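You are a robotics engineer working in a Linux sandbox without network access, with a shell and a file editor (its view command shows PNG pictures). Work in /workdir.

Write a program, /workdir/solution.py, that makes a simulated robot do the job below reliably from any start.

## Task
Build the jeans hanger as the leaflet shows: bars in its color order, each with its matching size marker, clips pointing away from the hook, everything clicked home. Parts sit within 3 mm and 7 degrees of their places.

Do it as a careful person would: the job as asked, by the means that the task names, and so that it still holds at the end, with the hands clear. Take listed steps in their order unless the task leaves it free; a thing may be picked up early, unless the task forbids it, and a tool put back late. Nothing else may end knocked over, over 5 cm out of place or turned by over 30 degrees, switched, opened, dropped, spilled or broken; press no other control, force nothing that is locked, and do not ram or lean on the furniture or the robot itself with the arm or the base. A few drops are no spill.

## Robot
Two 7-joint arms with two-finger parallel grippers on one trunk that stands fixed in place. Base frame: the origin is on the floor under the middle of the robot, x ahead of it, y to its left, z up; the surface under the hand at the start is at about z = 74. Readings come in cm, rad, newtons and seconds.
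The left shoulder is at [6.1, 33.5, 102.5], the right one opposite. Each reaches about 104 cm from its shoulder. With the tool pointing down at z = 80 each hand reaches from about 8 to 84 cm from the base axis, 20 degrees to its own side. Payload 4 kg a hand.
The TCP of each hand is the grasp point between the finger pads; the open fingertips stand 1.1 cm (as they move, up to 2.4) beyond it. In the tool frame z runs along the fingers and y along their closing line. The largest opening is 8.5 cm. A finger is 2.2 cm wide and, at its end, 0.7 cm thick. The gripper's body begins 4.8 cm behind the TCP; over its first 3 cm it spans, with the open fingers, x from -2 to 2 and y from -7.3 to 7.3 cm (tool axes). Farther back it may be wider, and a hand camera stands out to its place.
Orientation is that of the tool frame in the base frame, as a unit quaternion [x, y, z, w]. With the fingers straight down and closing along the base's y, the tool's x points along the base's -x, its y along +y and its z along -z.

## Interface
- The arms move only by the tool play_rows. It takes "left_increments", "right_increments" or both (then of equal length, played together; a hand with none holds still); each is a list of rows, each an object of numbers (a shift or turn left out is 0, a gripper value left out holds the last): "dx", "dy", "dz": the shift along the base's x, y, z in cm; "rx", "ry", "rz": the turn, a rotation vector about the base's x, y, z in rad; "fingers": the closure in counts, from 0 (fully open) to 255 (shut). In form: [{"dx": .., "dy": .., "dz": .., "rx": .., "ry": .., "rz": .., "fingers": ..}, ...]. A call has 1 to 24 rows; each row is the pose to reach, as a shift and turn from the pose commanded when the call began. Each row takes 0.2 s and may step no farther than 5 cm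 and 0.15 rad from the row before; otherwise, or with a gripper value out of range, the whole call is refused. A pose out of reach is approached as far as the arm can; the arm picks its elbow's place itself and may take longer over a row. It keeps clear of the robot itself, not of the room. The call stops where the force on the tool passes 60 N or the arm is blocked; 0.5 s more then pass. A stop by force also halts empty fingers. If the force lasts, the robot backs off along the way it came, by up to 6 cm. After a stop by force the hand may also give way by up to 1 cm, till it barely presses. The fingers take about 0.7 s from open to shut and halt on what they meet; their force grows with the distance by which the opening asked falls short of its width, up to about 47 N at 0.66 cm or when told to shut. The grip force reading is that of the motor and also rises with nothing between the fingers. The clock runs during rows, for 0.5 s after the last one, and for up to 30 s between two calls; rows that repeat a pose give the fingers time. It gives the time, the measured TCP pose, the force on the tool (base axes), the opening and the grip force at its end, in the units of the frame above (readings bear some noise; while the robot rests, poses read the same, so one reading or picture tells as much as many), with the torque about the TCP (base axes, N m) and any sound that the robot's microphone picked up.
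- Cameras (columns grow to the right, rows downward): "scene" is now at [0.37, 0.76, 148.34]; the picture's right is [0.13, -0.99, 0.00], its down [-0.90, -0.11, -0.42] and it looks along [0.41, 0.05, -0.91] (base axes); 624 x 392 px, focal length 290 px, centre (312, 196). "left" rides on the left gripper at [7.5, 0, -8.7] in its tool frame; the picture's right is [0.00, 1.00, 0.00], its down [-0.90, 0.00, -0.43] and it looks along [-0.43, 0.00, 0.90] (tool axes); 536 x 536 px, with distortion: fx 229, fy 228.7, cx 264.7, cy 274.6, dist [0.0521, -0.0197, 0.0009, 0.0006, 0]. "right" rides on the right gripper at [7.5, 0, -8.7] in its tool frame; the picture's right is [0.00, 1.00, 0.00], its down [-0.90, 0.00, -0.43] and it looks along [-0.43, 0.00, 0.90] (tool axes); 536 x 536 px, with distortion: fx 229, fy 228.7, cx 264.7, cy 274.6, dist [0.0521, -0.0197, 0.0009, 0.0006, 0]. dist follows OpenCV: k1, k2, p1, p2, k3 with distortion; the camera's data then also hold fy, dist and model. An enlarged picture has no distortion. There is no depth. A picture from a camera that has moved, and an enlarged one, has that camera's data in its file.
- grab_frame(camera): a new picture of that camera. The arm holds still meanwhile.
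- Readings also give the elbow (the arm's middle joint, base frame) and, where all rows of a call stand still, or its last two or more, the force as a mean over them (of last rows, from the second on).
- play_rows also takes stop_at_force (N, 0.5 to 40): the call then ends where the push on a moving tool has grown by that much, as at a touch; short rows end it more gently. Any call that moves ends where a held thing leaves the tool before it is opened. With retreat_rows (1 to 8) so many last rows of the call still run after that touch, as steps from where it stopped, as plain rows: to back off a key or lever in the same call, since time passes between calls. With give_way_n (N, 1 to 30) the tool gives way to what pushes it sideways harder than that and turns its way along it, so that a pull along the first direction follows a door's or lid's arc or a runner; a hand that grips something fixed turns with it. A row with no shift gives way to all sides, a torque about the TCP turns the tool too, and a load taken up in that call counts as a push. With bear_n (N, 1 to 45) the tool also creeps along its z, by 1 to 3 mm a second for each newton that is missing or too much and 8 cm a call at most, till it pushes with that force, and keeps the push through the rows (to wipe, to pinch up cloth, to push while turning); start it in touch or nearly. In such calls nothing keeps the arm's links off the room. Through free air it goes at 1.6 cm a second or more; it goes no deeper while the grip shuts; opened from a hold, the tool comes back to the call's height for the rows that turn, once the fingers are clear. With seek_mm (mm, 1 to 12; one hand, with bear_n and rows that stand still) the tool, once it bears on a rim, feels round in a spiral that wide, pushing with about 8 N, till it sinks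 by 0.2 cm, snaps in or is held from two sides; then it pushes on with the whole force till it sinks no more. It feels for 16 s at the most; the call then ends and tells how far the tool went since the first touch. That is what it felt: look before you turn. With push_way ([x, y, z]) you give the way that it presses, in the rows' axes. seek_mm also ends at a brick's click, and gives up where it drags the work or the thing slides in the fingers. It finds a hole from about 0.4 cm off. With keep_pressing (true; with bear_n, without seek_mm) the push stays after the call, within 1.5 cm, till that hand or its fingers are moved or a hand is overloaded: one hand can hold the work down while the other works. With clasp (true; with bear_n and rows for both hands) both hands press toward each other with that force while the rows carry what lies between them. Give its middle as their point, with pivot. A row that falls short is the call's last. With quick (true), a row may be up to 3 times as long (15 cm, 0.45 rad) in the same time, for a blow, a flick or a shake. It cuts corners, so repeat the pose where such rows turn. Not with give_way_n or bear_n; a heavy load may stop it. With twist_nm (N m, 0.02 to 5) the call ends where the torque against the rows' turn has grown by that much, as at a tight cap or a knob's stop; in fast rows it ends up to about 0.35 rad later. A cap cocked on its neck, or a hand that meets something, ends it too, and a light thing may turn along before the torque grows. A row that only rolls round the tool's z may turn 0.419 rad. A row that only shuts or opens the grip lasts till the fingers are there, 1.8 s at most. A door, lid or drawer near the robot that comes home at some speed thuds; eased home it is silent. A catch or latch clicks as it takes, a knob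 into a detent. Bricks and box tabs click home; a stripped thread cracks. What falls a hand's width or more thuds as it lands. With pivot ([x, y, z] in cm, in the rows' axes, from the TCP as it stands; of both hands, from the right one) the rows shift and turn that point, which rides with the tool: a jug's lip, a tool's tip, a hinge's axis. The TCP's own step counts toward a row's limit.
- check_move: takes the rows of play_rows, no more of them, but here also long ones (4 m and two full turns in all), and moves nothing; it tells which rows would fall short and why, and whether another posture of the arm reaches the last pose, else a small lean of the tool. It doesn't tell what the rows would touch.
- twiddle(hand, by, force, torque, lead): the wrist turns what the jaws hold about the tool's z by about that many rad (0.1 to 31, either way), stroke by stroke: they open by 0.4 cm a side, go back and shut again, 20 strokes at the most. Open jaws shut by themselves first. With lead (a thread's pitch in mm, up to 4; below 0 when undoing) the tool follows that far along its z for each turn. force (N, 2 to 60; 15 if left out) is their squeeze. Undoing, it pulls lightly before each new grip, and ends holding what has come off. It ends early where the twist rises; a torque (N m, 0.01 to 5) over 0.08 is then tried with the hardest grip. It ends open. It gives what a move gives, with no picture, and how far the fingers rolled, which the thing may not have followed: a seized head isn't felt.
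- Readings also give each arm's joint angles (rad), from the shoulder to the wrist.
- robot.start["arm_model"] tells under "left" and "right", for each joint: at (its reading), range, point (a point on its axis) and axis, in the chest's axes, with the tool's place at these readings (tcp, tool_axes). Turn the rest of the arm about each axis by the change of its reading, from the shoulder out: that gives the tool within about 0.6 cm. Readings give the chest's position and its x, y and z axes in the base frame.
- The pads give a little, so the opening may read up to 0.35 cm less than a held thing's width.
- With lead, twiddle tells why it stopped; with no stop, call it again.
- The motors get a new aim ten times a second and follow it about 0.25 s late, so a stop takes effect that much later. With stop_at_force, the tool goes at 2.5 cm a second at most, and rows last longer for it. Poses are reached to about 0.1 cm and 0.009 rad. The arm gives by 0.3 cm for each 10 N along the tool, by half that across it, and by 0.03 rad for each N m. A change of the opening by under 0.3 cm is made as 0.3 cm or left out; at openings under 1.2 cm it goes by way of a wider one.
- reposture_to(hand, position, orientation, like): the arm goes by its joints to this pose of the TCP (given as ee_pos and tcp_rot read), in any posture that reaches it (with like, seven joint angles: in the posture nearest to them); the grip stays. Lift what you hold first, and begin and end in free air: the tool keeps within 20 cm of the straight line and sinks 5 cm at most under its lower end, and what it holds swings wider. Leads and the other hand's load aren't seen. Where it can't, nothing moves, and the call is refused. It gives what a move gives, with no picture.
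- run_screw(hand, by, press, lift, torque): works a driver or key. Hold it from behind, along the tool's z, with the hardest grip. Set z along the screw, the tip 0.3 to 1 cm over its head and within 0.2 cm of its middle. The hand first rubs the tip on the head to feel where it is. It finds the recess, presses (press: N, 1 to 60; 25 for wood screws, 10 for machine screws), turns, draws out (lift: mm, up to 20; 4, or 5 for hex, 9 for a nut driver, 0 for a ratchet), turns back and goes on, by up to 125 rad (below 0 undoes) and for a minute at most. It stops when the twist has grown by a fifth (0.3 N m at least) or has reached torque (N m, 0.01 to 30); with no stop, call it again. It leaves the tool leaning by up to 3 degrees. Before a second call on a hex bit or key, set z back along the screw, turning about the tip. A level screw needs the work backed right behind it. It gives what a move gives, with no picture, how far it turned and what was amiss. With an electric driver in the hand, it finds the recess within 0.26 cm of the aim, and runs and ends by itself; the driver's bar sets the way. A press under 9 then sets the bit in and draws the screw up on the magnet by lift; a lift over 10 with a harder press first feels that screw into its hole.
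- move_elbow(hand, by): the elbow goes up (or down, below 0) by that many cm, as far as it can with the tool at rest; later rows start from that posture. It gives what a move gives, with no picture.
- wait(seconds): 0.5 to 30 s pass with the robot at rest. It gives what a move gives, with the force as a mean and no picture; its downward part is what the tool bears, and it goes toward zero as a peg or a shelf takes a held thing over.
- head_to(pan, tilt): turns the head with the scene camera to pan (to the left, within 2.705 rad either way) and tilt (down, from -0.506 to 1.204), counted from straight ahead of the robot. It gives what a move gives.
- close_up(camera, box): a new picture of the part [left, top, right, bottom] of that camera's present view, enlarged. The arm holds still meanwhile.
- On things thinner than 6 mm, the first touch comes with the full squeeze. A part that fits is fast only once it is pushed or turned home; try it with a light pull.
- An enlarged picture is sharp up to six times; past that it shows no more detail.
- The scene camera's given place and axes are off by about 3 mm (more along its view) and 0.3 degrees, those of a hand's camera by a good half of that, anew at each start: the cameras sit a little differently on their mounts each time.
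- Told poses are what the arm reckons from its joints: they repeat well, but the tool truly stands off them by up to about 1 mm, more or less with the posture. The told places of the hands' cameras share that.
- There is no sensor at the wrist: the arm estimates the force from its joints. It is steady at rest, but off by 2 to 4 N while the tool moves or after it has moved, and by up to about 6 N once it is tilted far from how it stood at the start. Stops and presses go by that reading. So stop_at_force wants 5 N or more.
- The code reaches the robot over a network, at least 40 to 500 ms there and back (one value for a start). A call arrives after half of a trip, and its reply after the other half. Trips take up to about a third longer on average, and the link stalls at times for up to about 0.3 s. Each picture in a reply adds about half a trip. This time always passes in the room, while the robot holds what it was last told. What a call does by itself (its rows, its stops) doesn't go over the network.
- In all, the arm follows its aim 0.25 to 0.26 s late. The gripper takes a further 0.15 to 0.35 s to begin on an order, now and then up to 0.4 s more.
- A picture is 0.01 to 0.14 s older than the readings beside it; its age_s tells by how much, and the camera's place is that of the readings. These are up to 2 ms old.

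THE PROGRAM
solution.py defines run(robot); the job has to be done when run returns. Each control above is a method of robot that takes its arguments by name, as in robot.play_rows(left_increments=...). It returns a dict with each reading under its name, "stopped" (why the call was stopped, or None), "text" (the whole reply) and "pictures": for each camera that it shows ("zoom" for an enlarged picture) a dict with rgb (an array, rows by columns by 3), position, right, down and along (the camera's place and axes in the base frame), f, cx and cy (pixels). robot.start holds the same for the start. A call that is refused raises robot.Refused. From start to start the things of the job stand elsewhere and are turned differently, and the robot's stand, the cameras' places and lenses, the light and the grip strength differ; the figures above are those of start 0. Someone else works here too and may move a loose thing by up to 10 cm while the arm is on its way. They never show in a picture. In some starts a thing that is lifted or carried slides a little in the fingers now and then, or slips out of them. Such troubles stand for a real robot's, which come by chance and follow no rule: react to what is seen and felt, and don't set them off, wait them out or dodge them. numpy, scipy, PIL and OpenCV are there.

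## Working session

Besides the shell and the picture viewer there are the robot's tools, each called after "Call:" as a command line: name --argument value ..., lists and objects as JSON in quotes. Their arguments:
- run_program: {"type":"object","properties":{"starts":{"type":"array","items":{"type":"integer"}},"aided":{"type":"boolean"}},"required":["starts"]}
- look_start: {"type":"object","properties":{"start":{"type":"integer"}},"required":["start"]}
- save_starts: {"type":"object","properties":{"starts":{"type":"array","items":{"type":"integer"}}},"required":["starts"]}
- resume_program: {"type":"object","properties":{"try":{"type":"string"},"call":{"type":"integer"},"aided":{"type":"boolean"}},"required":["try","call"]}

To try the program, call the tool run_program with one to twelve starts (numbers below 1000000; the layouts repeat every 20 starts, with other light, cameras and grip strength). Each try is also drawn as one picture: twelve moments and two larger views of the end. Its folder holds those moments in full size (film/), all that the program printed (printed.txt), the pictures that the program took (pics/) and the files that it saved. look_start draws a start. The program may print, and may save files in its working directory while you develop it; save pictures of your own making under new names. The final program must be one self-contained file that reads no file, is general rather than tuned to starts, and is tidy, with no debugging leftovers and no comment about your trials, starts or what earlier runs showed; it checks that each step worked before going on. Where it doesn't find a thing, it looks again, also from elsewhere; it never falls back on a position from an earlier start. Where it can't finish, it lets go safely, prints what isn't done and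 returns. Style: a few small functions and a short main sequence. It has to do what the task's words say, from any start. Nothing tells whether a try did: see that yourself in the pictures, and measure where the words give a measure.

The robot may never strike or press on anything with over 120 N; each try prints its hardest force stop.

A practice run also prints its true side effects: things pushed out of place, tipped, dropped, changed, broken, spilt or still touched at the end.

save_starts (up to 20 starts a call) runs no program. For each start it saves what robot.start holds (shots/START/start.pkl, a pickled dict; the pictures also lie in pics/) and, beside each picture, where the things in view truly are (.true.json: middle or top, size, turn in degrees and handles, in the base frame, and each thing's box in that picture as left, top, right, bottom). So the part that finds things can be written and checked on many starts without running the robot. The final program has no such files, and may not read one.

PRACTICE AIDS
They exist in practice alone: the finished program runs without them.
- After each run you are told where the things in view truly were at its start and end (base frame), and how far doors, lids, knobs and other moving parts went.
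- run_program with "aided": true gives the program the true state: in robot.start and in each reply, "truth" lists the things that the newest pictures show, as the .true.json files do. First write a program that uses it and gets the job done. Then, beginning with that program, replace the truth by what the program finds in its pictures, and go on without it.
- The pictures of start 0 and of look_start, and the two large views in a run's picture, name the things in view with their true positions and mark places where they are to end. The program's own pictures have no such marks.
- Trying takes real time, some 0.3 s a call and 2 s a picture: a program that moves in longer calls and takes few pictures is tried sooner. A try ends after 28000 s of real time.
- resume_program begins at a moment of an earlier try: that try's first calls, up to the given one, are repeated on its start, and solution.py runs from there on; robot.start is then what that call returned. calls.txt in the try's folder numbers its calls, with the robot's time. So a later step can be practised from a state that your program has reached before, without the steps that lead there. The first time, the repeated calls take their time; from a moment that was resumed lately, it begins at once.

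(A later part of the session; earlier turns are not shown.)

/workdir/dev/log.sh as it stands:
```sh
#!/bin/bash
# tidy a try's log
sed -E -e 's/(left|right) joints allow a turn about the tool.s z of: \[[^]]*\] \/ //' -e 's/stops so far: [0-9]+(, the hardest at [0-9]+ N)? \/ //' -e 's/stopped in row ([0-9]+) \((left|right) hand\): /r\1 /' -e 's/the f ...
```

Call:
run_program --starts '[40,41,43,45,46,47,49,51,52,55,57,58]' --aided true

```text
start 40: the program ran to its end; ended at 1428 s after 948 calls; force stops 0; side effects: none; picture: runs/025_start40/film.png
truly, at the start (base frame, cm): hanger frame middle [45.1, 4.4, 75.4], turned -90.0 degrees; hanger hook middle [34.5, 26.1, 75.7], turned -90.0 degrees; pink hanger bar middle [45.1, 39.5, 75.3], turned -90.0 degrees; teal hanger bar middle [45.1, 48.5, 75.3], turned -90.0 degrees; yellow hanger bar middle [45.1, 35.0, 75.3], turned -90.0 degrees; purple hanger bar middle [45.1, 44.0, 75.3], turned -90.0 degrees; hanger clip middle [38.8, -21.4, 75.8], turned -84.0 degrees; hanger clip middle [44.7, -21.4, 75.8], turned -98.0 degrees; hanger clip middle [53.0, -18.0, 75.6], turned -13.0 degrees; hanger clip middle [63.7, -24.9, 75.3], turned 38.0 degrees; hanger clip middle [38.4, -30.4, 75.8], turned -98.0 degrees; hanger clip middle [47.6, -29.7, 75.6], turned 92.0 degrees; hanger clip middle [51.1, -37.6, 75.0], turned 153.0 degrees; hanger clip middle [59.9, -31.7, 75.6], turned 3.0 degrees; pink size marker middle [30.2, -17.4, 75.7], turned -37.0 degrees; teal size marker middle [34.4, -37.6, 75.0], turned -18.0 degrees
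truly, at the end (base frame, cm): hanger frame middle [45.2, 3.9, 75.4], turned -89.0 degrees; hanger hook middle [44.8, 23.2, 76.2], turned -89.0 degrees; pink hanger bar middle [45.1, 11.0, 76.1], turned -89.0 degrees; teal hanger bar middle [45.2, 3.5, 76.1], turned -89.0 degrees; yellow hanger bar middle [45.2, -4.0, 76.1], turned -89.0 degrees; purple hanger bar middle [45.3, -11.5, 76.1], turned -89.0 degrees; hanger clip middle [36.7, 1.8, 76.2], turned -89.0 degrees; hanger clip middle [36.8, -5.7, 76.2], turned -89.0 degrees; hanger clip middle [53.6, 9.4, 76.2], turned -89.0 degrees; hanger clip middle [53.7, -5.6, 76.2], turned -90.0 degrees; hanger clip middle [36.6, 9.3, 76.2], turned -89.0 degrees; hanger clip middle [36.8, -13.2, 76.2], turned -89.0 degrees; hanger clip middle [53.7, 1.9, 76.2], turned -90.0 degrees; hanger clip middle [53.8, -13.1, 76.2], turned -90.0 degrees; pink size marker middle [45.1, 11.0, 76.1], turned -89.0 degrees; teal size marker middle [45.2, 3.5, 76.1], turned -89.0 degrees
[221] Looking again: the purple bar slipped out of the fingers.
[403] Looking again: the black clip slipped out of the fingers.
[558] Looking again: the black clip slipped out of the fingers.
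[653] Looking again: the teal marker slipped out of the fingers.
[694] Looking again: the teal marker slipped out of the fingers.
[714] Looking again: the fingers missed the teal marker.
[791] Looking again: the yellow marker slipped out of the fingers.
[829] Looking again: the yellow marker slipped out of the fingers.
solution.py:1326: UserWarning: Gimbal lock detected. Setting third angle to zero since it is not possible to uniquely determine all angles.
  note('look', part, place, trust, view)
[894] Looking again: the purple marker slipped out of the fingers.
[914] Looking again: the purple marker slipped out of the fingers.
[946] The hanger is built.
[948] real 1922 s cpu 189

start 41: the program ran to its end; ended at 1645 s after 986 calls; force stops 0; side effects: none; picture: runs/025_start41/film.png
truly, at the start (base frame, cm): hanger frame middle [50.5, 4.8, 75.4], turned -90.0 degrees; hanger hook middle [40.1, 26.6, 75.7], turned -90.0 degrees; pink hanger bar middle [50.8, 39.9, 75.3], turned -90.0 degrees; teal hanger bar middle [50.9, 48.9, 75.3], turned -90.0 degrees; yellow hanger bar middle [50.8, 35.4, 75.3], turned -90.0 degrees; purple hanger bar middle [50.9, 44.4, 75.3], turned -90.0 degrees; hanger clip middle [42.8, -19.9, 75.6], turned 102.0 degrees; hanger clip middle [49.9, -21.0, 75.8], turned -98.0 degrees; hanger clip middle [55.1, -23.0, 75.6], turned 96.0 degrees; hanger clip middle [61.6, -19.8, 75.6], turned 31.0 degrees; hanger clip middle [43.5, -29.9, 75.8], turned -98.0 degrees; hanger clip middle [49.2, -30.5, 75.6], turned 81.0 degrees; hanger clip middle [54.0, -36.9, 75.4], turned -70.0 degrees; hanger clip middle [63.0, -33.0, 75.6], turned 109.0 degrees; pink size marker middle [32.6, -21.6, 75.4], turned 115.0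 degrees; teal size marker middle [44.3, -36.4, 75.4], turned -121.0 degrees
truly, at the end (base frame, cm): hanger frame middle [50.1, 3.9, 75.4], turned -91.0 degrees; hanger hook middle [50.3, 23.2, 76.2], turned -91.0 degrees; pink hanger bar middle [50.2, 11.1, 76.1], turned -91.0 degrees; teal hanger bar middle [50.1, 3.6, 76.1], turned -91.0 degrees; yellow hanger bar middle [50.0, -3.9, 76.1], turned -91.0 degrees; purple hanger bar middle [49.9, -11.4, 76.1], turned -91.0 degrees; hanger clip middle [58.7, 9.2, 76.2], turned -91.0 degrees; hanger clip middle [41.7, 9.5, 76.2], turned -91.0 degrees; hanger clip middle [41.4, -13.0, 76.2], turned -91.0 degrees; hanger clip middle [58.6, 1.7, 76.2], turned -91.0 degrees; hanger clip middle [41.6, 2.0, 76.2], turned -91.0 degrees; hanger clip middle [41.5, -5.5, 76.2], turned -91.0 degrees; hanger clip middle [58.5, -5.8, 76.2], turned -91.0 degrees; hanger clip middle [58.4, -13.3, 76.2], turned -91.0 degrees; pink size marker middle [50.2, 11.1, 76.1], turned 89.0 degrees; teal size marker middle [50.1, 3.6, 76.1], turned -91.0 degrees
[138] Looking again: the teal bar slipped out of the fingers.
[346] Looking again: the black clip slipped out of the fingers.
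[374] Looking again: the black clip slipped out of the fingers.
[423] Looking again: the black clip slipped out of the fingers.
[495] Looking again: the black clip slipped out of the fingers.
[529] Looking again: the black clip slipped out of the fingers.
[801] Looking again: the teal marker slipped out of the fingers.
solution.py:1326: UserWarning: Gimbal lock detected. Setting third angle to zero since it is not possible to uniquely determine all angles.
  note('look', part, place, trust, view)
[824] Looking again: the teal marker slipped out of the fingers.
[912] Looking again: the purple marker slipped out of the fingers.
[932] Looking again: the purple marker slipped out of the fingers.
[984] The hanger is built.
[986] real 2253 s cpu 313

start 43: the program ran to its end; ended at 2359 s after 1234 calls; force stops 0; side effects: none; picture: runs/025_start43/film.png
truly, at the start (base frame, cm): hanger frame middle [40.2, 9.2, 75.4], turned -91.0 degrees; hanger hook middle [29.9, 31.0, 75.7], turned -91.0 degrees; pink hanger bar middle [40.7, 44.3, 75.3], turned -91.0 degrees; teal hanger bar middle [40.8, 53.3, 75.3], turned -91.0 degrees; yellow hanger bar middle [40.6, 39.8, 75.3], turned -91.0 degrees; purple hanger bar middle [40.7, 48.8, 75.3], turned -91.0 degrees; hanger clip middle [32.2, -15.1, 75.6], turned -19.0 degrees; hanger clip middle [39.5, -16.6, 75.8], turned -99.0 degrees; hanger clip middle [45.5, -12.3, 75.6], turned 173.0 degrees; hanger clip middle [54.0, -19.8, 75.6], turned 166.0 degrees; hanger clip middle [28.3, -25.8, 75.6], turned -158.0 degrees; hanger clip middle [22.1, -26.5, 75.3], turned 93.0 degrees; hanger clip middle [46.3, -32.1, 75.5], turned 33.0 degrees; hanger clip middle [53.4, -28.1, 75.6], turned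 -63.0 degrees; pink size marker middle [26.1, -15.1, 75.7], turned -178.0 degrees; teal size marker middle [41.5, -24.0, 75.7], turned 151.0 degrees
truly, at the end (base frame, cm): hanger frame middle [40.2, 9.0, 75.4], turned -91.0 degrees; hanger hook middle [40.4, 28.3, 76.2], turned -91.0 degrees; pink hanger bar middle [40.3, 16.1, 76.1], turned -91.0 degrees; teal hanger bar middle [40.2, 8.7, 76.1], turned -91.0 degrees; yellow hanger bar middle [40.0, 1.2, 76.1], turned -91.0 degrees; purple hanger bar middle [39.9, -6.3, 76.1], turned -91.0 degrees; hanger clip middle [31.3, -7.9, 76.2], turned -92.0 degrees; hanger clip middle [31.8, 14.6, 76.2], turned -91.0 degrees; hanger clip middle [48.6, 6.8, 76.2], turned -91.0 degrees; hanger clip middle [31.7, 7.1, 76.2], turned -91.0 degrees; hanger clip middle [48.4, -8.2, 76.2], turned -91.0 degrees; hanger clip middle [48.5, -0.7, 76.2], turned -92.0 degrees; hanger clip middle [31.5, -0.4, 76.2], turned -91.0 degrees; hanger clip middle [48.8, 14.3, 76.2], turned -91.0 degrees; pink size marker middle [29.0, -4.2, 75.7], turned 16.0 degrees; teal size marker middle [40.2, 8.7, 76.1], turned -91.0 degrees
[213] Looking again: the yellow bar slipped out of the fingers.
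[351] Looking again: the black clip slipped out of the fingers.
[391] Looking again: the black clip slipped out of the fingers.
[429] Looking again: the fingers missed the black clip.
[556] Looking again: the black clip slipped out of the fingers.
[600] Looking again: the black clip slipped out of the fingers.
[649] Looking again: the black clip slipped out of the fingers.
[748] Looking again: the black clip slipped out of the fingers.
[864] Looking again: the black clip slipped out of the fingers.
[940] Looking again: the black clip slipped out of the fingers.
[1057] Looking again: the pink marker slipped out of the fingers.
[1143] Looking again: the purple marker slipped out of the fingers.
solution.py:1326: UserWarning: Gimbal lock detected. Setting third angle to zero since it is not possible to uniquely determine all angles.
  note('look', part, place, trust, view)
[1197] Looking again: the purple marker slipped out of the fingers.
[1204] Looking again: no pink marker can be taken.
[1209] Looking again: no pink marker can be taken.
[1214] Looking again: no pink marker can be taken.
[1219] Looking again: no pink marker can be taken.
[1224] Looking again: no pink marker can be taken.
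[1229] Looking again: no pink marker can be taken.
[1234] Looking again: no pink marker can be taken.
[1234] Not finished: a marker couldn't be fitted. Not fitted: pink marker, purple marker.
[1234] real 3298 s cpu 692

start 45: the program ran to its end; ended at 1823 s after 981 calls; force stops 0; side effects: none; picture: runs/025_start45/film.png
truly, at the start (base frame, cm): hanger frame middle [45.5, 4.5, 75.4], turned -91.0 degrees; hanger hook middle [35.1, 26.3, 75.7], turned -91.0 degrees; pink hanger bar middle [45.8, 39.6, 75.3], turned -91.0 degrees; teal hanger bar middle [45.9, 48.6, 75.3], turned -91.0 degrees; yellow hanger bar middle [45.8, 35.1, 75.3], turned -91.0 degrees; purple hanger bar middle [45.9, 44.1, 75.3], turned -91.0 degrees; hanger clip middle [38.9, -19.5, 75.6], turned 25.0 degrees; hanger clip middle [47.0, -25.4, 75.6], turned -101.0 degrees; hanger clip middle [46.6, -18.7, 75.6], turned 14.0 degrees; hanger clip middle [58.9, -21.8, 75.6], turned 77.0 degrees; hanger clip middle [38.5, -30.2, 75.8], turned -99.0 degrees; hanger clip middle [45.3, -32.7, 75.6], turned -101.0 degrees; hanger clip middle [63.1, -31.8, 75.4], turned -74.0 degrees; hanger clip middle [57.4, -30.4, 75.8], turned -99.0 degrees; pink size marker middle [26.7, -22.5, 75.1], turned -9.0 degrees; teal size marker middle [27.7, -29.5, 75.4], turned 11.0 degrees
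truly, at the end (base frame, cm): hanger frame middle [45.3, 4.1, 75.4], turned -91.0 degrees; hanger hook middle [45.5, 23.5, 76.2], turned -91.0 degrees; pink hanger bar middle [45.4, 11.3, 76.1], turned -91.0 degrees; teal hanger bar middle [45.3, 3.8, 76.1], turned -91.0 degrees; yellow hanger bar middle [45.2, -3.7, 76.1], turned -91.0 degrees; purple hanger bar middle [45.1, -11.2, 76.1], turned -91.0 degrees; hanger clip middle [53.9, 9.4, 76.2], turned -91.0 degrees; hanger clip middle [53.8, 1.9, 76.2], turned -91.0 degrees; hanger clip middle [36.5, -12.8, 76.2], turned -91.0 degrees; hanger clip middle [36.7, -5.3, 76.2], turned -91.0 degrees; hanger clip middle [36.9, 9.7, 76.2], turned -91.0 degrees; hanger clip middle [53.7, -5.5, 76.2], turned -91.0 degrees; hanger clip middle [53.5, -13.1, 76.2], turned -91.0 degrees; hanger clip middle [36.8, 2.2, 76.2], turned -91.0 degrees; pink size marker middle [45.4, 11.3, 76.1], turned 89.0 degrees; teal size marker middle [45.3, 3.8, 76.1], turned 88.0 degrees
[168] Looking again: the yellow bar slipped out of the fingers.
[387] Looking again: the black clip slipped out of the fingers.
[415] Looking again: the black clip slipped out of the fingers.
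[515] Looking again: the black clip slipped out of the fingers.
[564] Looking again: the black clip slipped out of the fingers.
[615] Looking again: the black clip isn't where it was.
[636] Looking again: the black clip isn't where it was.
[676] Looking again: the fingers missed the black clip.
[821] Looking again: the teal marker slipped out of the fingers.
solution.py:1326: UserWarning: Gimbal lock detected. Setting third angle to zero since it is not possible to uniquely determine all angles.
  note('look', part, place, trust, view)
[913] Looking again: the purple marker slipped out of the fingers.
[933] Looking again: the purple marker slipped out of the fingers.
[979] The hanger is built.
[981] real 2415 s cpu 392

start 46: the program ran to its end; ended at 1777 s after 960 calls; force stops 0; side effects: none; picture: runs/025_start46/film.png
truly, at the start (base frame, cm): hanger frame middle [50.1, 4.4, 75.4], turned -90.0 degrees; hanger hook middle [39.5, 26.1, 75.7], turned -90.0 degrees; pink hanger bar middle [50.1, 39.5, 75.3], turned -90.0 degrees; teal hanger bar middle [50.1, 48.5, 75.3], turned -90.0 degrees; yellow hanger bar middle [50.1, 35.0, 75.3], turned -90.0 degrees; purple hanger bar middle [50.1, 44.0, 75.3], turned -90.0 degrees; hanger clip middle [33.2, -25.8, 75.5], turned -179.0 degrees; hanger clip middle [49.7, -21.4, 75.8], turned -98.0 degrees; hanger clip middle [56.3, -21.4, 75.8], turned -87.0 degrees; hanger clip middle [65.6, -18.9, 75.6], turned -75.0 degrees; hanger clip middle [43.4, -30.4, 75.8], turned -98.0 degrees; hanger clip middle [50.0, -30.4, 75.8], turned -87.0 degrees; hanger clip middle [60.4, -37.1, 75.4], turned 20.0 degrees; hanger clip middle [62.3, -30.4, 75.8], turned -98.0 degrees; pink size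 marker middle [39.6, -23.4, 75.7], turned -5.0 degrees; teal size marker middle [35.5, -42.1, 75.1], turned -84.0 degrees
truly, at the end (base frame, cm): hanger frame middle [50.1, 3.8, 75.4], turned -90.0 degrees; hanger hook middle [50.1, 23.1, 76.2], turned -90.0 degrees; pink hanger bar middle [50.2, 10.9, 76.1], turned -90.0 degrees; teal hanger bar middle [50.1, 3.4, 76.1], turned -90.0 degrees; yellow hanger bar middle [50.1, -4.1, 76.1], turned -90.0 degrees; purple hanger bar middle [50.0, -11.6, 76.1], turned -90.0 degrees; hanger clip middle [58.6, 1.7, 76.2], turned -90.0 degrees; hanger clip middle [41.6, -5.8, 76.2], turned -90.0 degrees; hanger clip middle [41.7, 9.2, 76.2], turned -90.0 degrees; hanger clip middle [58.6, 9.2, 76.2], turned -91.0 degrees; hanger clip middle [41.6, 1.7, 76.2], turned -91.0 degrees; hanger clip middle [41.5, -13.3, 76.2], turned -90.0 degrees; hanger clip middle [58.5, -13.3, 76.2], turned -90.0 degrees; hanger clip middle [58.6, -5.8, 76.2], turned -90.0 degrees; pink size marker middle [50.2, 10.9, 76.1], turned -90.0 degrees; teal size marker middle [50.1, 3.4, 76.1], turned -90.0 degrees
[109] Looking again: the pink bar slipped out of the fingers.
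[212] Looking again: the pink bar slipped out of the fingers.
[241] Looking again: the fingers missed the pink bar.
[270] Looking again: the fingers missed the pink bar.
[299] Looking again: the fingers missed the pink bar.
[407] Looking again: the black clip slipped out of the fingers.
[554] Looking again: the black clip slipped out of the fingers.
[711] Looking again: the black clip slipped out of the fingers.
[792] Looking again: the pink marker slipped out of the fingers.
[816] Looking again: the pink marker slipped out of the fingers.
[929] Looking again: the purple marker slipped out of the fingers.
[958] The hanger is built.
[960] real 2223 s cpu 266

start 47: the program ran to its end; ended at 1726 s after 1061 calls; force stops 0; side effects: none; picture: runs/025_start47/film.png
truly, at the start (base frame, cm): hanger frame middle [50.1, -0.7, 75.4], turned -90.0 degrees; hanger hook middle [39.5, 21.1, 75.7], turned -90.0 degrees; pink hanger bar middle [50.1, 34.5, 75.3], turned -90.0 degrees; teal hanger bar middle [50.1, 43.5, 75.3], turned -90.0 degrees; yellow hanger bar middle [50.1, 30.0, 75.3], turned -90.0 degrees; purple hanger bar middle [50.1, 39.0, 75.3], turned -90.0 degrees; hanger clip middle [34.6, -26.3, 75.6], turned -137.0 degrees; hanger clip middle [50.8, -24.5, 75.6], turned 71.0 degrees; hanger clip middle [56.3, -26.4, 75.8], turned -87.0 degrees; hanger clip middle [63.6, -29.4, 75.6], turned 88.0 degrees; hanger clip middle [43.4, -35.4, 75.8], turned -98.0 degrees; hanger clip middle [52.9, -34.5, 75.6], turned -90.0 degrees; hanger clip middle [58.2, -34.1, 75.6], turned -89.0 degrees; hanger clip middle [64.6, -39.1, 75.6], turned -74.0 degrees; pink size marker middle [32.3, -8.1, 75.4], turned 34.0 degrees; teal size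 marker middle [40.7, -40.9, 75.7], turned -179.0 degrees
truly, at the end (base frame, cm): hanger frame middle [50.1, -1.0, 75.4], turned -90.0 degrees; hanger hook middle [49.8, 18.3, 76.2], turned -89.0 degrees; pink hanger bar middle [50.1, 6.2, 76.1], turned -90.0 degrees; teal hanger bar middle [50.1, -1.3, 76.1], turned -90.0 degrees; yellow hanger bar middle [50.1, -8.8, 76.1], turned -90.0 degrees; purple hanger bar middle [50.1, -16.3, 76.1], turned -90.0 degrees; hanger clip middle [41.6, -18.1, 76.2], turned -90.0 degrees; hanger clip middle [41.6, 4.4, 76.2], turned -90.0 degrees; hanger clip middle [58.6, 4.5, 76.2], turned -90.0 degrees; hanger clip middle [41.6, -3.1, 76.2], turned -90.0 degrees; hanger clip middle [41.6, -10.6, 76.2], turned -90.0 degrees; hanger clip middle [58.6, -10.5, 76.2], turned -90.0 degrees; hanger clip middle [58.6, -3.0, 76.2], turned -90.0 degrees; hanger clip middle [58.6, -18.0, 76.2], turned -90.0 degrees; pink size marker middle [50.1, 6.2, 76.1], turned 90.0 degrees; teal size marker middle [50.1, -1.3, 76.1], turned -89.0 degrees
[244] Looking again: the black clip slipped out of the fingers.
[275] Looking again: the black clip slipped out of the fingers.
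[306] Looking again: the black clip slipped out of the fingers.
[423] Looking again: the black clip slipped out of the fingers.
[467] Looking again: the black clip slipped out of the fingers.
solution.py:1326: UserWarning: Gimbal lock detected. Setting third angle to zero since it is not possible to uniquely determine all angles.
  note('look', part, place, trust, view)
[627] Looking again: the black clip slipped out of the fingers.
[806] Looking again: the pink marker slipped out of the fingers.
[832] Looking again: the pink marker slipped out of the fingers.
[900] Looking again: the teal marker slipped out of the fingers.
[922] Looking again: the teal marker slipped out of the fingers.
[993] Looking again: the purple marker slipped out of the fingers.
[1013] Looking again: the purple marker slipped out of the fingers.
[1059] The hanger is built.
[1061] real 2268 s cpu 254

start 49: the program ran to its end; ended at 2420 s after 1373 calls; force stops 0; side effects: none; picture: runs/025_start49/film.png
truly, at the start (base frame, cm): hanger frame middle [45.1, -0.6, 75.4], turned -90.0 degrees; hanger hook middle [34.5, 24.1, 75.7], turned -4.0 degrees; pink hanger bar middle [45.1, 34.5, 75.3], turned -90.0 degrees; teal hanger bar middle [45.1, 43.5, 75.3], turned -90.0 degrees; yellow hanger bar middle [45.1, 30.0, 75.3], turned -90.0 degrees; purple hanger bar middle [45.1, 39.0, 75.3], turned -90.0 degrees; hanger clip middle [38.1, -32.8, 75.6], turned -15.0 degrees; hanger clip middle [44.7, -26.4, 75.8], turned -98.0 degrees; hanger clip middle [51.3, -26.4, 75.8], turned -87.0 degrees; hanger clip middle [58.7, -21.8, 75.6], turned 13.0 degrees; hanger clip middle [58.8, -33.1, 75.6], turned 22.0 degrees; hanger clip middle [38.8, -38.2, 75.6],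 turned 163.0 degrees; hanger clip middle [51.4, -35.4, 75.8], turned -84.0 degrees; hanger clip middle [57.2, -39.7, 75.6], turned 25.0 degrees; pink size marker middle [39.4, -23.8, 75.7], turned -133.0 degrees; teal size marker middle [45.9, -35.3, 75.7], turned -146.0 degrees
truly, at the end (base frame, cm): hanger frame middle [45.1, -0.9, 75.4], turned -90.0 degrees; hanger hook middle [44.9, 18.4, 76.2], turned -90.0 degrees; pink hanger bar middle [45.0, 6.2, 76.1], turned -90.0 degrees; teal hanger bar middle [45.1, -1.3, 76.1], turned -90.0 degrees; yellow hanger bar middle [45.1, -8.8, 76.1], turned -90.0 degrees; purple hanger bar middle [45.1, -16.3, 76.1], turned -90.0 degrees; hanger clip middle [53.6, -10.5, 76.2], turned -90.0 degrees; hanger clip middle [36.6, -3.0, 76.2], turned -90.0 degrees; hanger clip middle [36.6, 4.5, 76.2], turned -90.0 degrees; hanger clip middle [36.6, -18.0, 76.2], turned -90.0 degrees; hanger clip middle [53.6, 4.5, 76.2], turned -90.0 degrees; hanger clip middle [36.6, -10.5, 76.2], turned -90.0 degrees; hanger clip middle [53.6, -18.0, 76.2], turned -90.0 degrees; hanger clip middle [53.5, -3.0, 76.2], turned -90.0 degrees; pink size marker middle [45.0, 6.2, 76.1], turned -90.0 degrees; teal size marker middle [45.1, -1.3, 76.1], turned -90.0 degrees
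[113] Looking again: the pink bar slipped out of the fingers.
[248] Looking again: the purple bar slipped out of the fingers.
[360] Looking again: the black clip slipped out of the fingers.
[523] Looking again: the black clip slipped out of the fingers.
[557] Looking again: the black clip slipped out of the fingers.
[605] Looking again: the black clip slipped out of the fingers.
[668] Looking again: the black clip slipped out of the fingers.
[780] Looking again: the black clip slipped out of the fingers.
[869] Looking again: the black clip slipped out of the fingers.
[988] Looking again: the pink marker slipped out of the fingers.
[1060] Looking again: the teal marker slipped out of the fingers.
solution.py:1326: UserWarning: Gimbal lock detected. Setting third angle to zero since it is not possible to uniquely determine all angles.
  note('look', part, place, trust, view)
[1117] Looking again: the teal marker slipped out of the fingers.
[1151] Looking again: the fingers missed the teal marker.
[1198] Looking again: the yellow marker slipped out of the fingers.
[1233] Looking again: the yellow marker slipped out of the fingers.
[1297] Looking again: the purple marker slipped out of the fingers.
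[1329] Looking again: the purple marker slipped out of the fingers.
[1371] The hanger is built.
[1373] real 3065 s cpu 440

start 51: the program ran to its end; ended at 2112 s after 1094 calls; force stops 0; side effects: none; picture: runs/025_start51/film.png
truly, at the start (base frame, cm): hanger frame middle [50.1, 9.3, 75.4], turned -90.0 degrees; hanger hook middle [56.4, 32.3, 75.7], turned 172.0 degrees; pink hanger bar middle [45.4, 44.9, 75.3], turned -88.0 degrees; teal hanger bar middle [50.1, 53.5, 75.3], turned -90.0 degrees; yellow hanger bar middle [50.1, 40.0, 75.3], turned -90.0 degrees; purple hanger bar middle [50.1, 49.0, 75.3], turned -90.0 degrees; hanger clip middle [39.4, -17.5, 75.6], turned 61.0 degrees; hanger clip middle [49.5, -12.6, 75.6], turned -39.0 degrees; hanger clip middle [56.3, -16.4, 75.8], turned -87.0 degrees; hanger clip middle [75.0, -21.9, 75.0], turned 101.0 degrees; hanger clip middle [40.1, -24.3, 75.6], turned -179.0 degrees; hanger clip middle [49.6, -30.9, 75.6], turned -57.0 degrees; hanger clip middle [60.3, -28.7, 75.6], turned -113.0 degrees; hanger clip middle [67.4, -30.2, 75.5], turned -10.0 degrees; pink size marker middle [32.3, 6.9, 75.4], turned 164.0 degrees; teal size marker middle [47.9, -23.8, 75.7], turned -130.0 degrees
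truly, at the end (base frame, cm): hanger frame middle [50.3, 9.0, 75.4], turned -90.0 degrees; hanger hook middle [50.1, 28.4, 76.2], turned -90.0 degrees; pink hanger bar middle [50.3, 16.2, 76.1], turned -90.0 degrees; teal hanger bar middle [50.3, 8.7, 76.1], turned -90.0 degrees; yellow hanger bar middle [50.3, 1.2, 76.1], turned -90.0 degrees; purple hanger bar middle [50.3, -6.3, 76.1], turned -90.0 degrees; hanger clip middle [41.8, -8.0, 76.2], turned -90.0 degrees; hanger clip middle [41.8, -0.5, 76.2], turned -90.0 degrees; hanger clip middle [41.8, 14.5, 76.2], turned -90.0 degrees; hanger clip middle [58.8, -0.5, 76.2], turned -90.0 degrees; hanger clip middle [41.8, 7.0, 76.2], turned -90.0 degrees; hanger clip middle [58.8, 7.0, 76.2], turned -90.0 degrees; hanger clip middle [58.8, 14.5, 76.2], turned -90.0 degrees; hanger clip middle [58.8, -8.0, 76.2], turned -90.0 degrees; pink size marker middle [50.3, 16.2, 76.1], turned 90.0 degrees; teal size marker middle [50.3, 8.7, 76.1], turned -90.0 degrees
[73] Looking again: the black hook slipped out of the fingers.
[110] Looking again: the black hook slipped out of the fingers.
[188] Looking again: the pink bar slipped out of the fingers.
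[409] Looking again: the black clip slipped out of the fingers.
[439] Looking again: the black clip slipped out of the fingers.
[597] Looking again: the black clip slipped out of the fingers.
[625] Looking again: the black clip slipped out of the fingers.
[695] Looking again: the black clip slipped out of the fingers.
[736] Looking again: the black clip slipped out of the fingers.
[996] Looking again: the yellow marker slipped out of the fingers.
[1047] Looking again: the purple marker slipped out of the fingers.
[1092] The hanger is built.
[1094] real 2547 s cpu 253

start 52: the program ran to its end; ended at 2026 s after 1074 calls; force stops 0; side effects: none; picture: runs/025_start52/film.png
truly, at the start (base frame, cm): hanger frame middle [45.1, 9.4, 75.4], turned -90.0 degrees; hanger hook middle [34.4, 31.1, 75.7], turned -90.0 degrees; pink hanger bar middle [45.1, 44.5, 75.3], turned -90.0 degrees; teal hanger bar middle [45.1, 53.5, 75.3], turned -90.0 degrees; yellow hanger bar middle [45.1, 40.0, 75.3], turned -90.0 degrees; purple hanger bar middle [45.1, 49.0, 75.3], turned -90.0 degrees; hanger clip middle [34.3, -22.5, 75.6], turned -37.0 degrees; hanger clip middle [40.6, -16.8, 75.6], turned -11.0 degrees; hanger clip middle [52.9, -17.5, 75.6], turned 107.0 degrees; hanger clip middle [60.9, -14.5, 75.6], turned -51.0 degrees; hanger clip middle [38.5, -30.5, 75.6], turned -154.0 degrees; hanger clip middle [45.0, -25.4, 75.8], turned -87.0 degrees; hanger clip middle [52.0, -27.9, 75.6], turned 77.0 degrees; hanger clip middle [59.3, -25.9, 75.6], turned 179.0 degrees; pink size marker middle [34.8, -16.0, 75.7], turned -110.0 degrees; teal size marker middle [27.3, -23.5, 75.4], turned 5.0 degrees
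truly, at the end (base frame, cm): hanger frame middle [44.9, 9.0, 75.4], turned -90.0 degrees; hanger hook middle [44.8, 28.3, 76.2], turned -90.0 degrees; pink hanger bar middle [44.9, 16.2, 76.1], turned -90.0 degrees; teal hanger bar middle [44.9, 8.7, 76.1], turned -90.0 degrees; yellow hanger bar middle [44.8, 1.2, 76.1], turned -90.0 degrees; purple hanger bar middle [44.8, -6.3, 76.1], turned -90.0 degrees; hanger clip middle [53.3, -8.1, 76.2], turned -91.0 degrees; hanger clip middle [36.3, -0.5, 76.2], turned -90.0 degrees; hanger clip middle [36.4, 7.0, 76.2], turned -90.0 degrees; hanger clip middle [36.3, -8.0, 76.2], turned -90.0 degrees; hanger clip middle [53.4, 6.9, 76.2], turned -90.0 degrees; hanger clip middle [36.4, 14.5, 76.2], turned -90.0 degrees; hanger clip middle [53.4, 14.4, 76.2], turned -90.0 degrees; hanger clip middle [53.3, -0.6, 76.2], turned -91.0 degrees; pink size marker middle [44.9, 16.2, 76.1], turned -90.0 degrees; teal size marker middle [44.9, 8.7, 76.1], turned 89.0 degrees
[137] Looking again: the teal bar slipped out of the fingers.
[173] Looking again: the teal bar slipped out of the fingers.
[287] Looking again: the black clip slipped out of the fingers.
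[333] Looking again: the black clip slipped out of the fingers.
[430] Looking again: the black clip slipped out of the fingers.
[476] Looking again: the black clip slipped out of the fingers.
[506] Looking again: the black clip slipped out of the fingers.
[630] Looking again: the black clip slipped out of the fingers.
[662] Looking again: the black clip slipped out of the fingers.
[681] Looking again: the black clip isn't where it was.
[748] Looking again: the black clip slipped out of the fingers.
[871] Looking again: the black clip slipped out of the fingers.
[936] Looking again: the pink marker slipped out of the fingers.
[1072] The hanger is built.
[1074] real 2597 s cpu 332

start 55: the program ran to its end; ended at 1698 s after 1045 calls; force stops 0; side effects: none; picture: runs/025_start55/film.png
truly, at the start (base frame, cm): hanger frame middle [50.1, -0.6, 75.4], turned -90.0 degrees; hanger hook middle [39.5, 21.1, 75.7], turned -90.0 degrees; pink hanger bar middle [54.5, 33.9, 75.3], turned -92.0 degrees; teal hanger bar middle [50.1, 43.5, 75.3], turned -90.0 degrees; yellow hanger bar middle [50.1, 30.0, 75.3], turned -90.0 degrees; purple hanger bar middle [50.1, 39.0, 75.3], turned -90.0 degrees; hanger clip middle [43.8, -26.4, 75.8], turned -84.0 degrees; hanger clip middle [49.7, -26.4, 75.8], turned -98.0 degrees; hanger clip middle [56.3, -26.4, 75.8], turned -87.0 degrees; hanger clip middle [74.8, -26.9, 75.0], turned -171.0 degrees; hanger clip middle [60.6, -41.5, 75.5], turned 179.0 degrees; hanger clip middle [50.0, -35.4, 75.8], turned -87.0 degrees; hanger clip middle [45.8, -38.9, 75.6], turned 82.0 degrees; hanger clip middle [62.8, -34.2, 75.6], turned 149.0 degrees; pink size marker middle [37.1, -28.8, 75.7], turned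 -90.0 degrees; teal size marker middle [54.1, -42.7, 75.0], turned 0.0 degrees
truly, at the end (base frame, cm): hanger frame middle [50.2, -0.6, 75.4], turned -90.0 degrees; hanger hook middle [49.9, 18.7, 76.2], turned -90.0 degrees; pink hanger bar middle [50.1, 6.6, 76.1], turned -90.0 degrees; teal hanger bar middle [50.2, -0.9, 76.1], turned -90.0 degrees; yellow hanger bar middle [50.2, -8.4, 76.1], turned -90.0 degrees; purple hanger bar middle [50.3, -15.9, 76.1], turned -90.0 degrees; hanger clip middle [41.6, 4.8, 76.2], turned -90.0 degrees; hanger clip middle [58.7, -2.6, 76.2], turned -90.0 degrees; hanger clip middle [41.7, -2.7, 76.2], turned -90.0 degrees; hanger clip middle [58.8, -17.6, 76.2], turned -90.0 degrees; hanger clip middle [58.7, -10.1, 76.2], turned -90.0 degrees; hanger clip middle [41.7, -10.2, 76.2], turned -89.0 degrees; hanger clip middle [58.6, 4.9, 76.2], turned -90.0 degrees; hanger clip middle [41.8, -17.7, 76.2], turned -90.0 degrees; pink size marker middle [50.1, 6.6, 76.1], turned -89.0 degrees; teal size marker middle [50.2, -0.9, 76.1], turned 90.0 degrees
[73] Looking again: the black hook slipped out of the fingers.
[303] Looking again: the black clip slipped out of the fingers.
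[332] Looking again: the black clip slipped out of the fingers.
[361] Looking again: the black clip slipped out of the fingers.
[390] Looking again: the black clip slipped out of the fingers.
[434] Looking again: the black clip slipped out of the fingers.
[506] Looking again: the black clip slipped out of the fingers.
[524] Looking again: the black clip isn't where it was.
[593] Looking again: the black clip slipped out of the fingers.
[647] Looking again: the black clip slipped out of the fingers.
[713] Looking again: the right arm was stopped on its way.
[843] Looking again: the teal marker slipped out of the fingers.
[865] Looking again: the teal marker slipped out of the fingers.
solution.py:1326: UserWarning: Gimbal lock detected. Setting third angle to zero since it is not possible to uniquely determine all angles.
  note('look', part, place, trust, view)
[969] Looking again: the purple marker slipped out of the fingers.
[995] Looking again: the purple marker slipped out of the fingers.
[1043] The hanger is built.
[1045] real 2199 s cpu 263

start 57: the program ran to its end; ended at 1662 s after 908 calls; force stops 0; side effects: none; picture: runs/025_start57/film.png
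truly, at the start (base frame, cm): hanger frame middle [50.1, -0.6, 75.4], turned -90.0 degrees; hanger hook middle [39.5, 21.1, 75.7], turned -90.0 degrees; pink hanger bar middle [48.3, 34.7, 75.3], turned 92.0 degrees; teal hanger bar middle [50.1, 43.5, 75.3], turned -90.0 degrees; yellow hanger bar middle [50.1, 30.0, 75.3], turned -90.0 degrees; purple hanger bar middle [50.1, 39.0, 75.3], turned -90.0 degrees; hanger clip middle [32.4, -14.1, 75.3], turned -82.0 degrees; hanger clip middle [50.9, -26.3, 75.6], turned 75.0 degrees; hanger clip middle [56.3, -26.4, 75.8], turned -87.0 degrees; hanger clip middle [62.6, -24.4, 75.6], turned -54.0 degrees; hanger clip middle [43.4, -35.4, 75.8], turned -98.0 degrees; hanger clip middle [50.0, -35.4, 75.8], turned -87.0 degrees; hanger clip middle [56.4, -35.4, 75.8], turned -84.0 degrees; hanger clip middle [61.7, -42.1, 75.4], turned -54.0 degrees; pink size marker middle [32.2, -30.3, 75.4], turned 168.0 degrees; teal size marker middle [37.6, -41.5, 75.6], turned 47.0 degrees
truly, at the end (base frame, cm): hanger frame middle [50.2, -1.4, 75.4], turned -90.0 degrees; hanger hook middle [50.2, 17.9, 76.2], turned -90.0 degrees; pink hanger bar middle [50.3, 5.7, 76.1], turned 90.0 degrees; teal hanger bar middle [50.2, -1.8, 76.1], turned -90.0 degrees; yellow hanger bar middle [50.2, -9.3, 76.1], turned -90.0 degrees; purple hanger bar middle [50.1, -16.8, 76.1], turned -90.0 degrees; hanger clip middle [58.7, -3.5, 76.2], turned -91.0 degrees; hanger clip middle [58.6, -11.0, 76.2], turned -90.0 degrees; hanger clip middle [41.7, -3.4, 76.2], turned -91.0 degrees; hanger clip middle [58.8, 4.0, 76.2], turned -90.0 degrees; hanger clip middle [41.8, 4.1, 76.2], turned -90.0 degrees; hanger clip middle [41.6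, -10.9, 76.2], turned -90.0 degrees; hanger clip middle [41.6, -18.4, 76.2], turned -91.0 degrees; hanger clip middle [58.6, -18.5, 76.2], turned -90.0 degrees; pink size marker middle [50.3, 5.7, 76.1], turned -90.0 degrees; teal size marker middle [50.2, -1.8, 76.1], turned 89.0 degrees
[80] Looking again: the black hook slipped out of the fingers.
[404] Looking again: the yellow marker slipped out of the fingers.
[437] Looking again: the yellow marker slipped out of the fingers.
[509] Looking again: the black clip slipped out of the fingers.
[543] Looking again: the black clip slipped out of the fingers.
[576] Looking again: the black clip slipped out of the fingers.
[729] Looking again: the black clip slipped out of the fingers.
[874] Looking again: the purple marker slipped out of the fingers.
[906] The hanger is built.
[908] real 2325 s cpu 282

start 58: the program ran to its end; ended at 1848 s after 997 calls; force stops 0; side effects: none; picture: runs/025_start58/film.png
truly, at the start (base frame, cm): hanger frame middle [45.1, 9.4, 75.4], turned -90.0 degrees; hanger hook middle [34.4, 31.1, 75.7], turned -90.0 degrees; pink hanger bar middle [45.1, 44.5, 75.3], turned -90.0 degrees; teal hanger bar middle [45.1, 53.5, 75.3], turned -90.0 degrees; yellow hanger bar middle [45.1, 40.0, 75.3], turned -90.0 degrees; purple hanger bar middle [45.1, 49.0, 75.3], turned -90.0 degrees; hanger clip middle [38.8, -16.4, 75.8], turned -84.0 degrees; hanger clip middle [44.3, -12.1, 75.6], turned -38.0 degrees; hanger clip middle [51.3, -16.4, 75.8], turned -87.0 degrees; hanger clip middle [64.0, -14.7, 75.0], turned 90.0 degrees; hanger clip middle [35.1, -30.0, 75.6], turned 104.0 degrees; hanger clip middle [45.0, -25.4, 75.8], turned -87.0 degrees;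 hanger clip middle [54.6, -31.8, 75.5], turned 91.0 degrees; hanger clip middle [62.5, -30.0, 75.5], turned -170.0 degrees; pink size marker middle [32.0, -22.8, 75.7], turned 148.0 degrees; teal size marker middle [49.1, -32.3, 75.4], turned -21.0 degrees
truly, at the end (base frame, cm): hanger frame middle [45.1, 8.9, 75.4], turned -90.0 degrees; hanger hook middle [44.9, 28.2, 76.2], turned -90.0 degrees; pink hanger bar middle [45.1, 16.1, 76.1], turned -90.0 degrees; teal hanger bar middle [45.1, 8.6, 76.1], turned 90.0 degrees; yellow hanger bar middle [45.1, 1.1, 76.1], turned -90.0 degrees; purple hanger bar middle [45.1, -6.4, 76.1], turned -90.0 degrees; hanger clip middle [36.6, 14.3, 76.2], turned -90.0 degrees; hanger clip middle [36.6, -0.7, 76.2], turned -90.0 degrees; hanger clip middle [36.6, 6.8, 76.2], turned -90.0 degrees; hanger clip middle [53.6, -8.1, 76.2], turned -90.0 degrees; hanger clip middle [53.6, -0.6, 76.2], turned -90.0 degrees; hanger clip middle [36.6, -8.2, 76.2], turned -90.0 degrees; hanger clip middle [53.6, 6.9, 76.2], turned -90.0 degrees; hanger clip middle [53.6, 14.4, 76.2], turned -90.0 degrees; pink size marker middle [45.1, 16.1, 76.1], turned 90.0 degrees; teal size marker middle [45.1, 8.6, 76.1], turned 89.0 degrees
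[133] Looking again: the teal bar slipped out of the fingers.
[318] Looking again: the black clip slipped out of the fingers.
[374] Looking again: the black clip slipped out of the fingers.
[531] Looking again: the black clip slipped out of the fingers.
[705] Looking again: the pink marker slipped out of the fingers.
[743] Looking again: the pink marker slipped out of the fingers.
[792] Looking again: the teal marker slipped out of the fingers.
[832] Looking again: the teal marker slipped out of the fingers.
solution.py:1326: UserWarning: Gimbal lock detected. Setting third angle to zero since it is not possible to uniquely determine all angles.
  note('look', part, place, trust, view)
[935] Looking again: the purple marker slipped out of the fingers.
[955] Looking again: the purple marker slipped out of the fingers.
[965] Looking again: the purple marker isn't where it was.
[995] The hanger is built.
[997] real 2177 s cpu 191
```

```bash
cd /workdir; dev/log.sh 025_start43 | grep -n -i "marker\|check_move" | tail -32 | cut -c1-190; echo; dev/log.sh 025_start46 | sed -n '/^\[2[0-9][0-9] /p;/^\[3[0-4][0-9] /p' | cut -c1-190 | head -50
```

```text
541:[1150 2148s] found pink marker [ 13.39 -10.95 1.15] err [-0.01 0.08 0.11] yaw 82 tilt 90/90
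542:[1150 2148s] found purple marker [17.34 -0.38 1.36] 
543:[1154 2169s] look purple marker 1.59 [ 39.64 -8.4 76.83 -180. 0. 80.01] 
544:[1155 2169s] TAKE purple marker left stage cost 4.0 w 2.0 o 3.2 -24 58 [39.46 -9.41 77.73] [ 38.25 -18.17 77.29]
545:[1172 2216s] look purple marker 1.78 [ 38.29 -18.86 75.77 86.1 90. 0. ] 
546:[1173 2216s] TAKE purple marker right stage cost 0.8 w 2.0 o 3.2 -24 58 [ 38.44 -21.09 77.66] [ 38.57 -18.31 77.35]
547:[1187 2240s] look purple marker 1.76 [ 38.4 -19.85 74.68 -0. -0. 81.97] 
548:[1188 2240s] TAKE purple marker right seat cost 0.1 w 2.3 o 3.5 0 0 [ 38.4 -19.85 77.68] [39.9 -6.29 78.06]
549:[1194 2249s] DROP purple marker [39.83 -6.29 82.04] in frame [15.35 -0.07 7.38]
550:[1197 2253s] Looking again: the purple marker slipped out of the fingers.
552:[1204 2262s] found pink marker [ 13.4 -10.94 1.15] err [-0.01 0.08 0.11] yaw -90 tilt 90/90
553:[1204 2262s] found purple marker [12.69 6.36 1.1 ] 
554:[1204 2262s] Looking again: no pink marker can be taken.
556:[1209 2262s] found pink marker [ 13.53 -10.91 1.16] err [ 0.02 -0.05 0.12] yaw 88 tilt 90/90
557:[1209 2262s] found purple marker [12.69 6.36 1.1 ] 
558:[1209 2262s] Looking again: no pink marker can be taken.
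560:[1214 2262s] found pink marker [ 13.53 -10.91 1.16] err [ 0.02 -0.05 0.12] yaw 86 tilt 90/90
561:[1214 2262s] found purple marker [12.7 6.36 1.1 ] 
562:[1214 2262s] Looking again: no pink marker can be taken.
564:[1219 2262s] found pink marker [ 13.4 -10.94 1.15] err [-0.01 0.08 0.11] yaw -89 tilt 90/90
565:[1219 2262s] found purple marker [12.7 6.36 1.1 ] 
566:[1219 2262s] Looking again: no pink marker can be taken.
568:[1224 2262s] found pink marker [ 13.53 -10.91 1.16] err [ 0.02 -0.05 0.12] yaw 87 tilt 90/90
569:[1224 2262s] found purple marker [12.7 6.36 1.1 ] 
570:[1224 2262s] Looking again: no pink marker can be taken.
572:[1229 2262s] found pink marker [ 13.44 -10.7 1.45] err [0.23 0.04 0.41] yaw -22 tilt 110/90
573:[1229 2262s] found purple marker [12.69 6.36 1.1 ] 
574:[1229 2262s] Looking again: no pink marker can be taken.
576:[1234 2262s] found pink marker [ 13.53 -10.91 1.16] err [ 0.02 -0.05 0.12] yaw 87 tilt 90/90
577:[1234 2262s] found purple marker [12.69 6.36 1.1 ] 
578:[1234 2262s] Looking again: no pink marker can be taken.
579:[1234 2262s] Not finished: a marker couldn't be fitted. Not fitted: pink marker, purple marker.

[201 334s] rise 0.4 share 0.73 support 0.01 score 1.64 [49.92 24.12 75.8 -4.15 5.12 92.21]
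[201 334s] look pink bar 1.64 [49.92 24.18 75.8 -4.13 0. 92.58] err [ 0.07 -0.02 0.2 ] yaw 1 tilt 4/174
[202 334s] TAKE pink bar left seat cost 1.8 w 1.2 o 2.4 4 0 [52.9 24.32 78.9 ] [53.24 11.44 78.42]
[208 343s] roll {0: (121, 0.81), 1: (9, 0.57), -1: (53, 0.68), 2: (126, 0.91)} err [0.03 0.05 0.2 ] yaw 1 tilt 4/175
[209 346s] DROP pink bar [53.22 14.69 82.2 ] in frame [-10.4 3.19 7.46]
[212 350s] Looking again: the pink bar slipped out of the fingers.
[216 359s] frame 0.92 [ 50.11 4.23 74.74 -0.01 -0.01 -90.09] err [0.11 0.03 0.14] yaw -0 tilt 0/0
[218 359s] rise 0.4 share 0.79 support -0.47 score 1.37 [50.69 13.41 75.59 -1.68 37.7 88.51]
[231 359s] found pink bar [-9.61 0.56 1.4 ] err [ 0.68 0.13 -0.76] yaw -0 tilt 0/135
[235 395s] rise 0.4 share 0.65 support -0.31 score 1.21 [52.19 13.17 75.97 -0.36 38.62 89.92]
[235 395s] rise 1 share 0.75 support -0.34 score 1.40 [49.77 13.17 76.26 0.65 38.48 90.51]
[235 395s] look pink bar 1.60 [49.77 13.6 76.11 -0. 0. 90.11] err [-0.23 -0.1 -0.09] yaw 0 tilt 0/135
[236 395s] TAKE pink bar left seat cost 0.2 w 1.2 o 2.4 0 0 [52.97 13.61 78.99] [53.32 11.37 78.42]
[241 406s] Looking again: the fingers missed the pink bar.
[245 416s] frame 0.93 [ 50.1 4.23 74.75 -0.02 -0.01 -90.08] err [0.1 0.03 0.15] yaw -0 tilt 0/0
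[247 416s] rise 0.4 share 0.68 support -0.57 score 1.02 [48.23 13.38 75.58 -1.75 37.04 88.91]
[247 416s] rise 1 share 0.79 support -0.43 score 1.41 [50.3 13.27 76.18 -0.71 38.08 89.69]
[260 416s] found pink bar [-9.48 0.18 1.99] err [ 0.3 0. -0.17] yaw 0 tilt 0/135
[264 454s] rise 0.4 share 0.73 support -0.39 score 1.37 [49.99 13.18 76.73 3.35 38.49 92.18]
[264 454s] look pink bar 1.61 [49.98 13.62 76.57 2.62 0. 90.09] err [ 0.02 -0.08 0.37] yaw 0 tilt 3/135
[265 454s] TAKE pink bar right seat cost 1.5 w 1.2 o 2.4 -3 0 [53.31 13.62 79.3 ] [53.31 11.37 78.42]
[270 465s] Looking again: the fingers missed the pink bar.
[274 475s] frame 0.92 [ 50.1 4.23 74.75 -0.02 -0. -90.08] err [0.1 0.03 0.15] yaw -0 tilt 0/0
[276 475s] rise 0.4 share 0.66 support -0.71 score 0.86 [48.3 13.61 75.6 -0.47 37.31 89.83]
[276 475s] rise 1 share 0.66 support -0.54 score 1.02 [47.94 13.49 76.18 -0.14 37.65 90.09]
[276 475s] rise 1.6 share 0.66 support -0.05 score 1.40 [47.6 13.39 76.78 -0.18 37.6 90.04]
[289 475s] found pink bar [-9.59 -2.52 2.59] err [-2.5 -0.09 0.43] yaw 0 tilt 0/135
[293 514s] rise 0.4 share 0.69 support -0.43 score 1.24 [49.24 13.44 75.9 -0.83 38.37 89.99]
[293 514s] rise 1 share 0.74 support -0.57 score 1.15 [49.74 13.45 76.17 0.21 38.31 90.63]
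[293 514s] rise 1.6 share 0.71 support -0.16 score 1.55 [47.79 13.44 76.56 0.7 37.86 90.91]
[293 514s] look pink bar 1.55 [47.79 13.87 76.41 0. 0. 90.49] err [-2.31 -0.03 0.21] yaw 0 tilt 0/135
[294 514s] TAKE pink bar left seat cost 0.0 w 1.2 o 2.4 0 0 [50.99 13.89 79.29] [53.31 11.37 78.42]
[299 528s] Looking again: the fingers missed the pink bar.
[303 537s] frame 0.93 [ 50.1 4.22 74.76 -0.03 0. -90.07] err [0.1 0.02 0.16] yaw -0 tilt 0/0
[305 537s] rise 0.4 share 0.64 support -0.13 score 1.53 [51.54 12.57 75.13 -1.57 -3.52 88.46]
[318 537s] found pink bar [-8.31 1.4 1.09] err [ 0.82 0.23 -0.87] yaw -1 tilt 0/180
[322 574s] rise 0.4 share 0.74 support -0.26 score 1.51 [50.79 12.31 76.16 0.27 1.15 88.9 ]
[322 574s] look pink bar 1.62 [50.79 12.33 76.16 -0. 0. 88.89] err [0.09 0.03 0.16] yaw -0 tilt 0/180
[323 574s] TAKE pink bar left seat cost 0.0 w 1.2 o 2.4 0 0 [53.99 12.26 79.04] [53.31 11.37 78.42]
[329 584s] roll {0: (120, 0.81), 1: (53, 0.68), -1: (47, 0.67), 2: (156, 0.99)} err [0.13 0.08 0.22] yaw -0 tilt 0/180
[335 610s] handed 1.2 1.2 -3.9 0.8
[338 613s] roll {0: (118, 0.8), 1: (89, 0.77), -1: (158, 0.94), 2: (71, 0.75)} err [0.15 0.15 0.1 ] yaw 0 tilt 45/135
[348 657s] handed 1.2 1.2 -1.9 -0.1
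```

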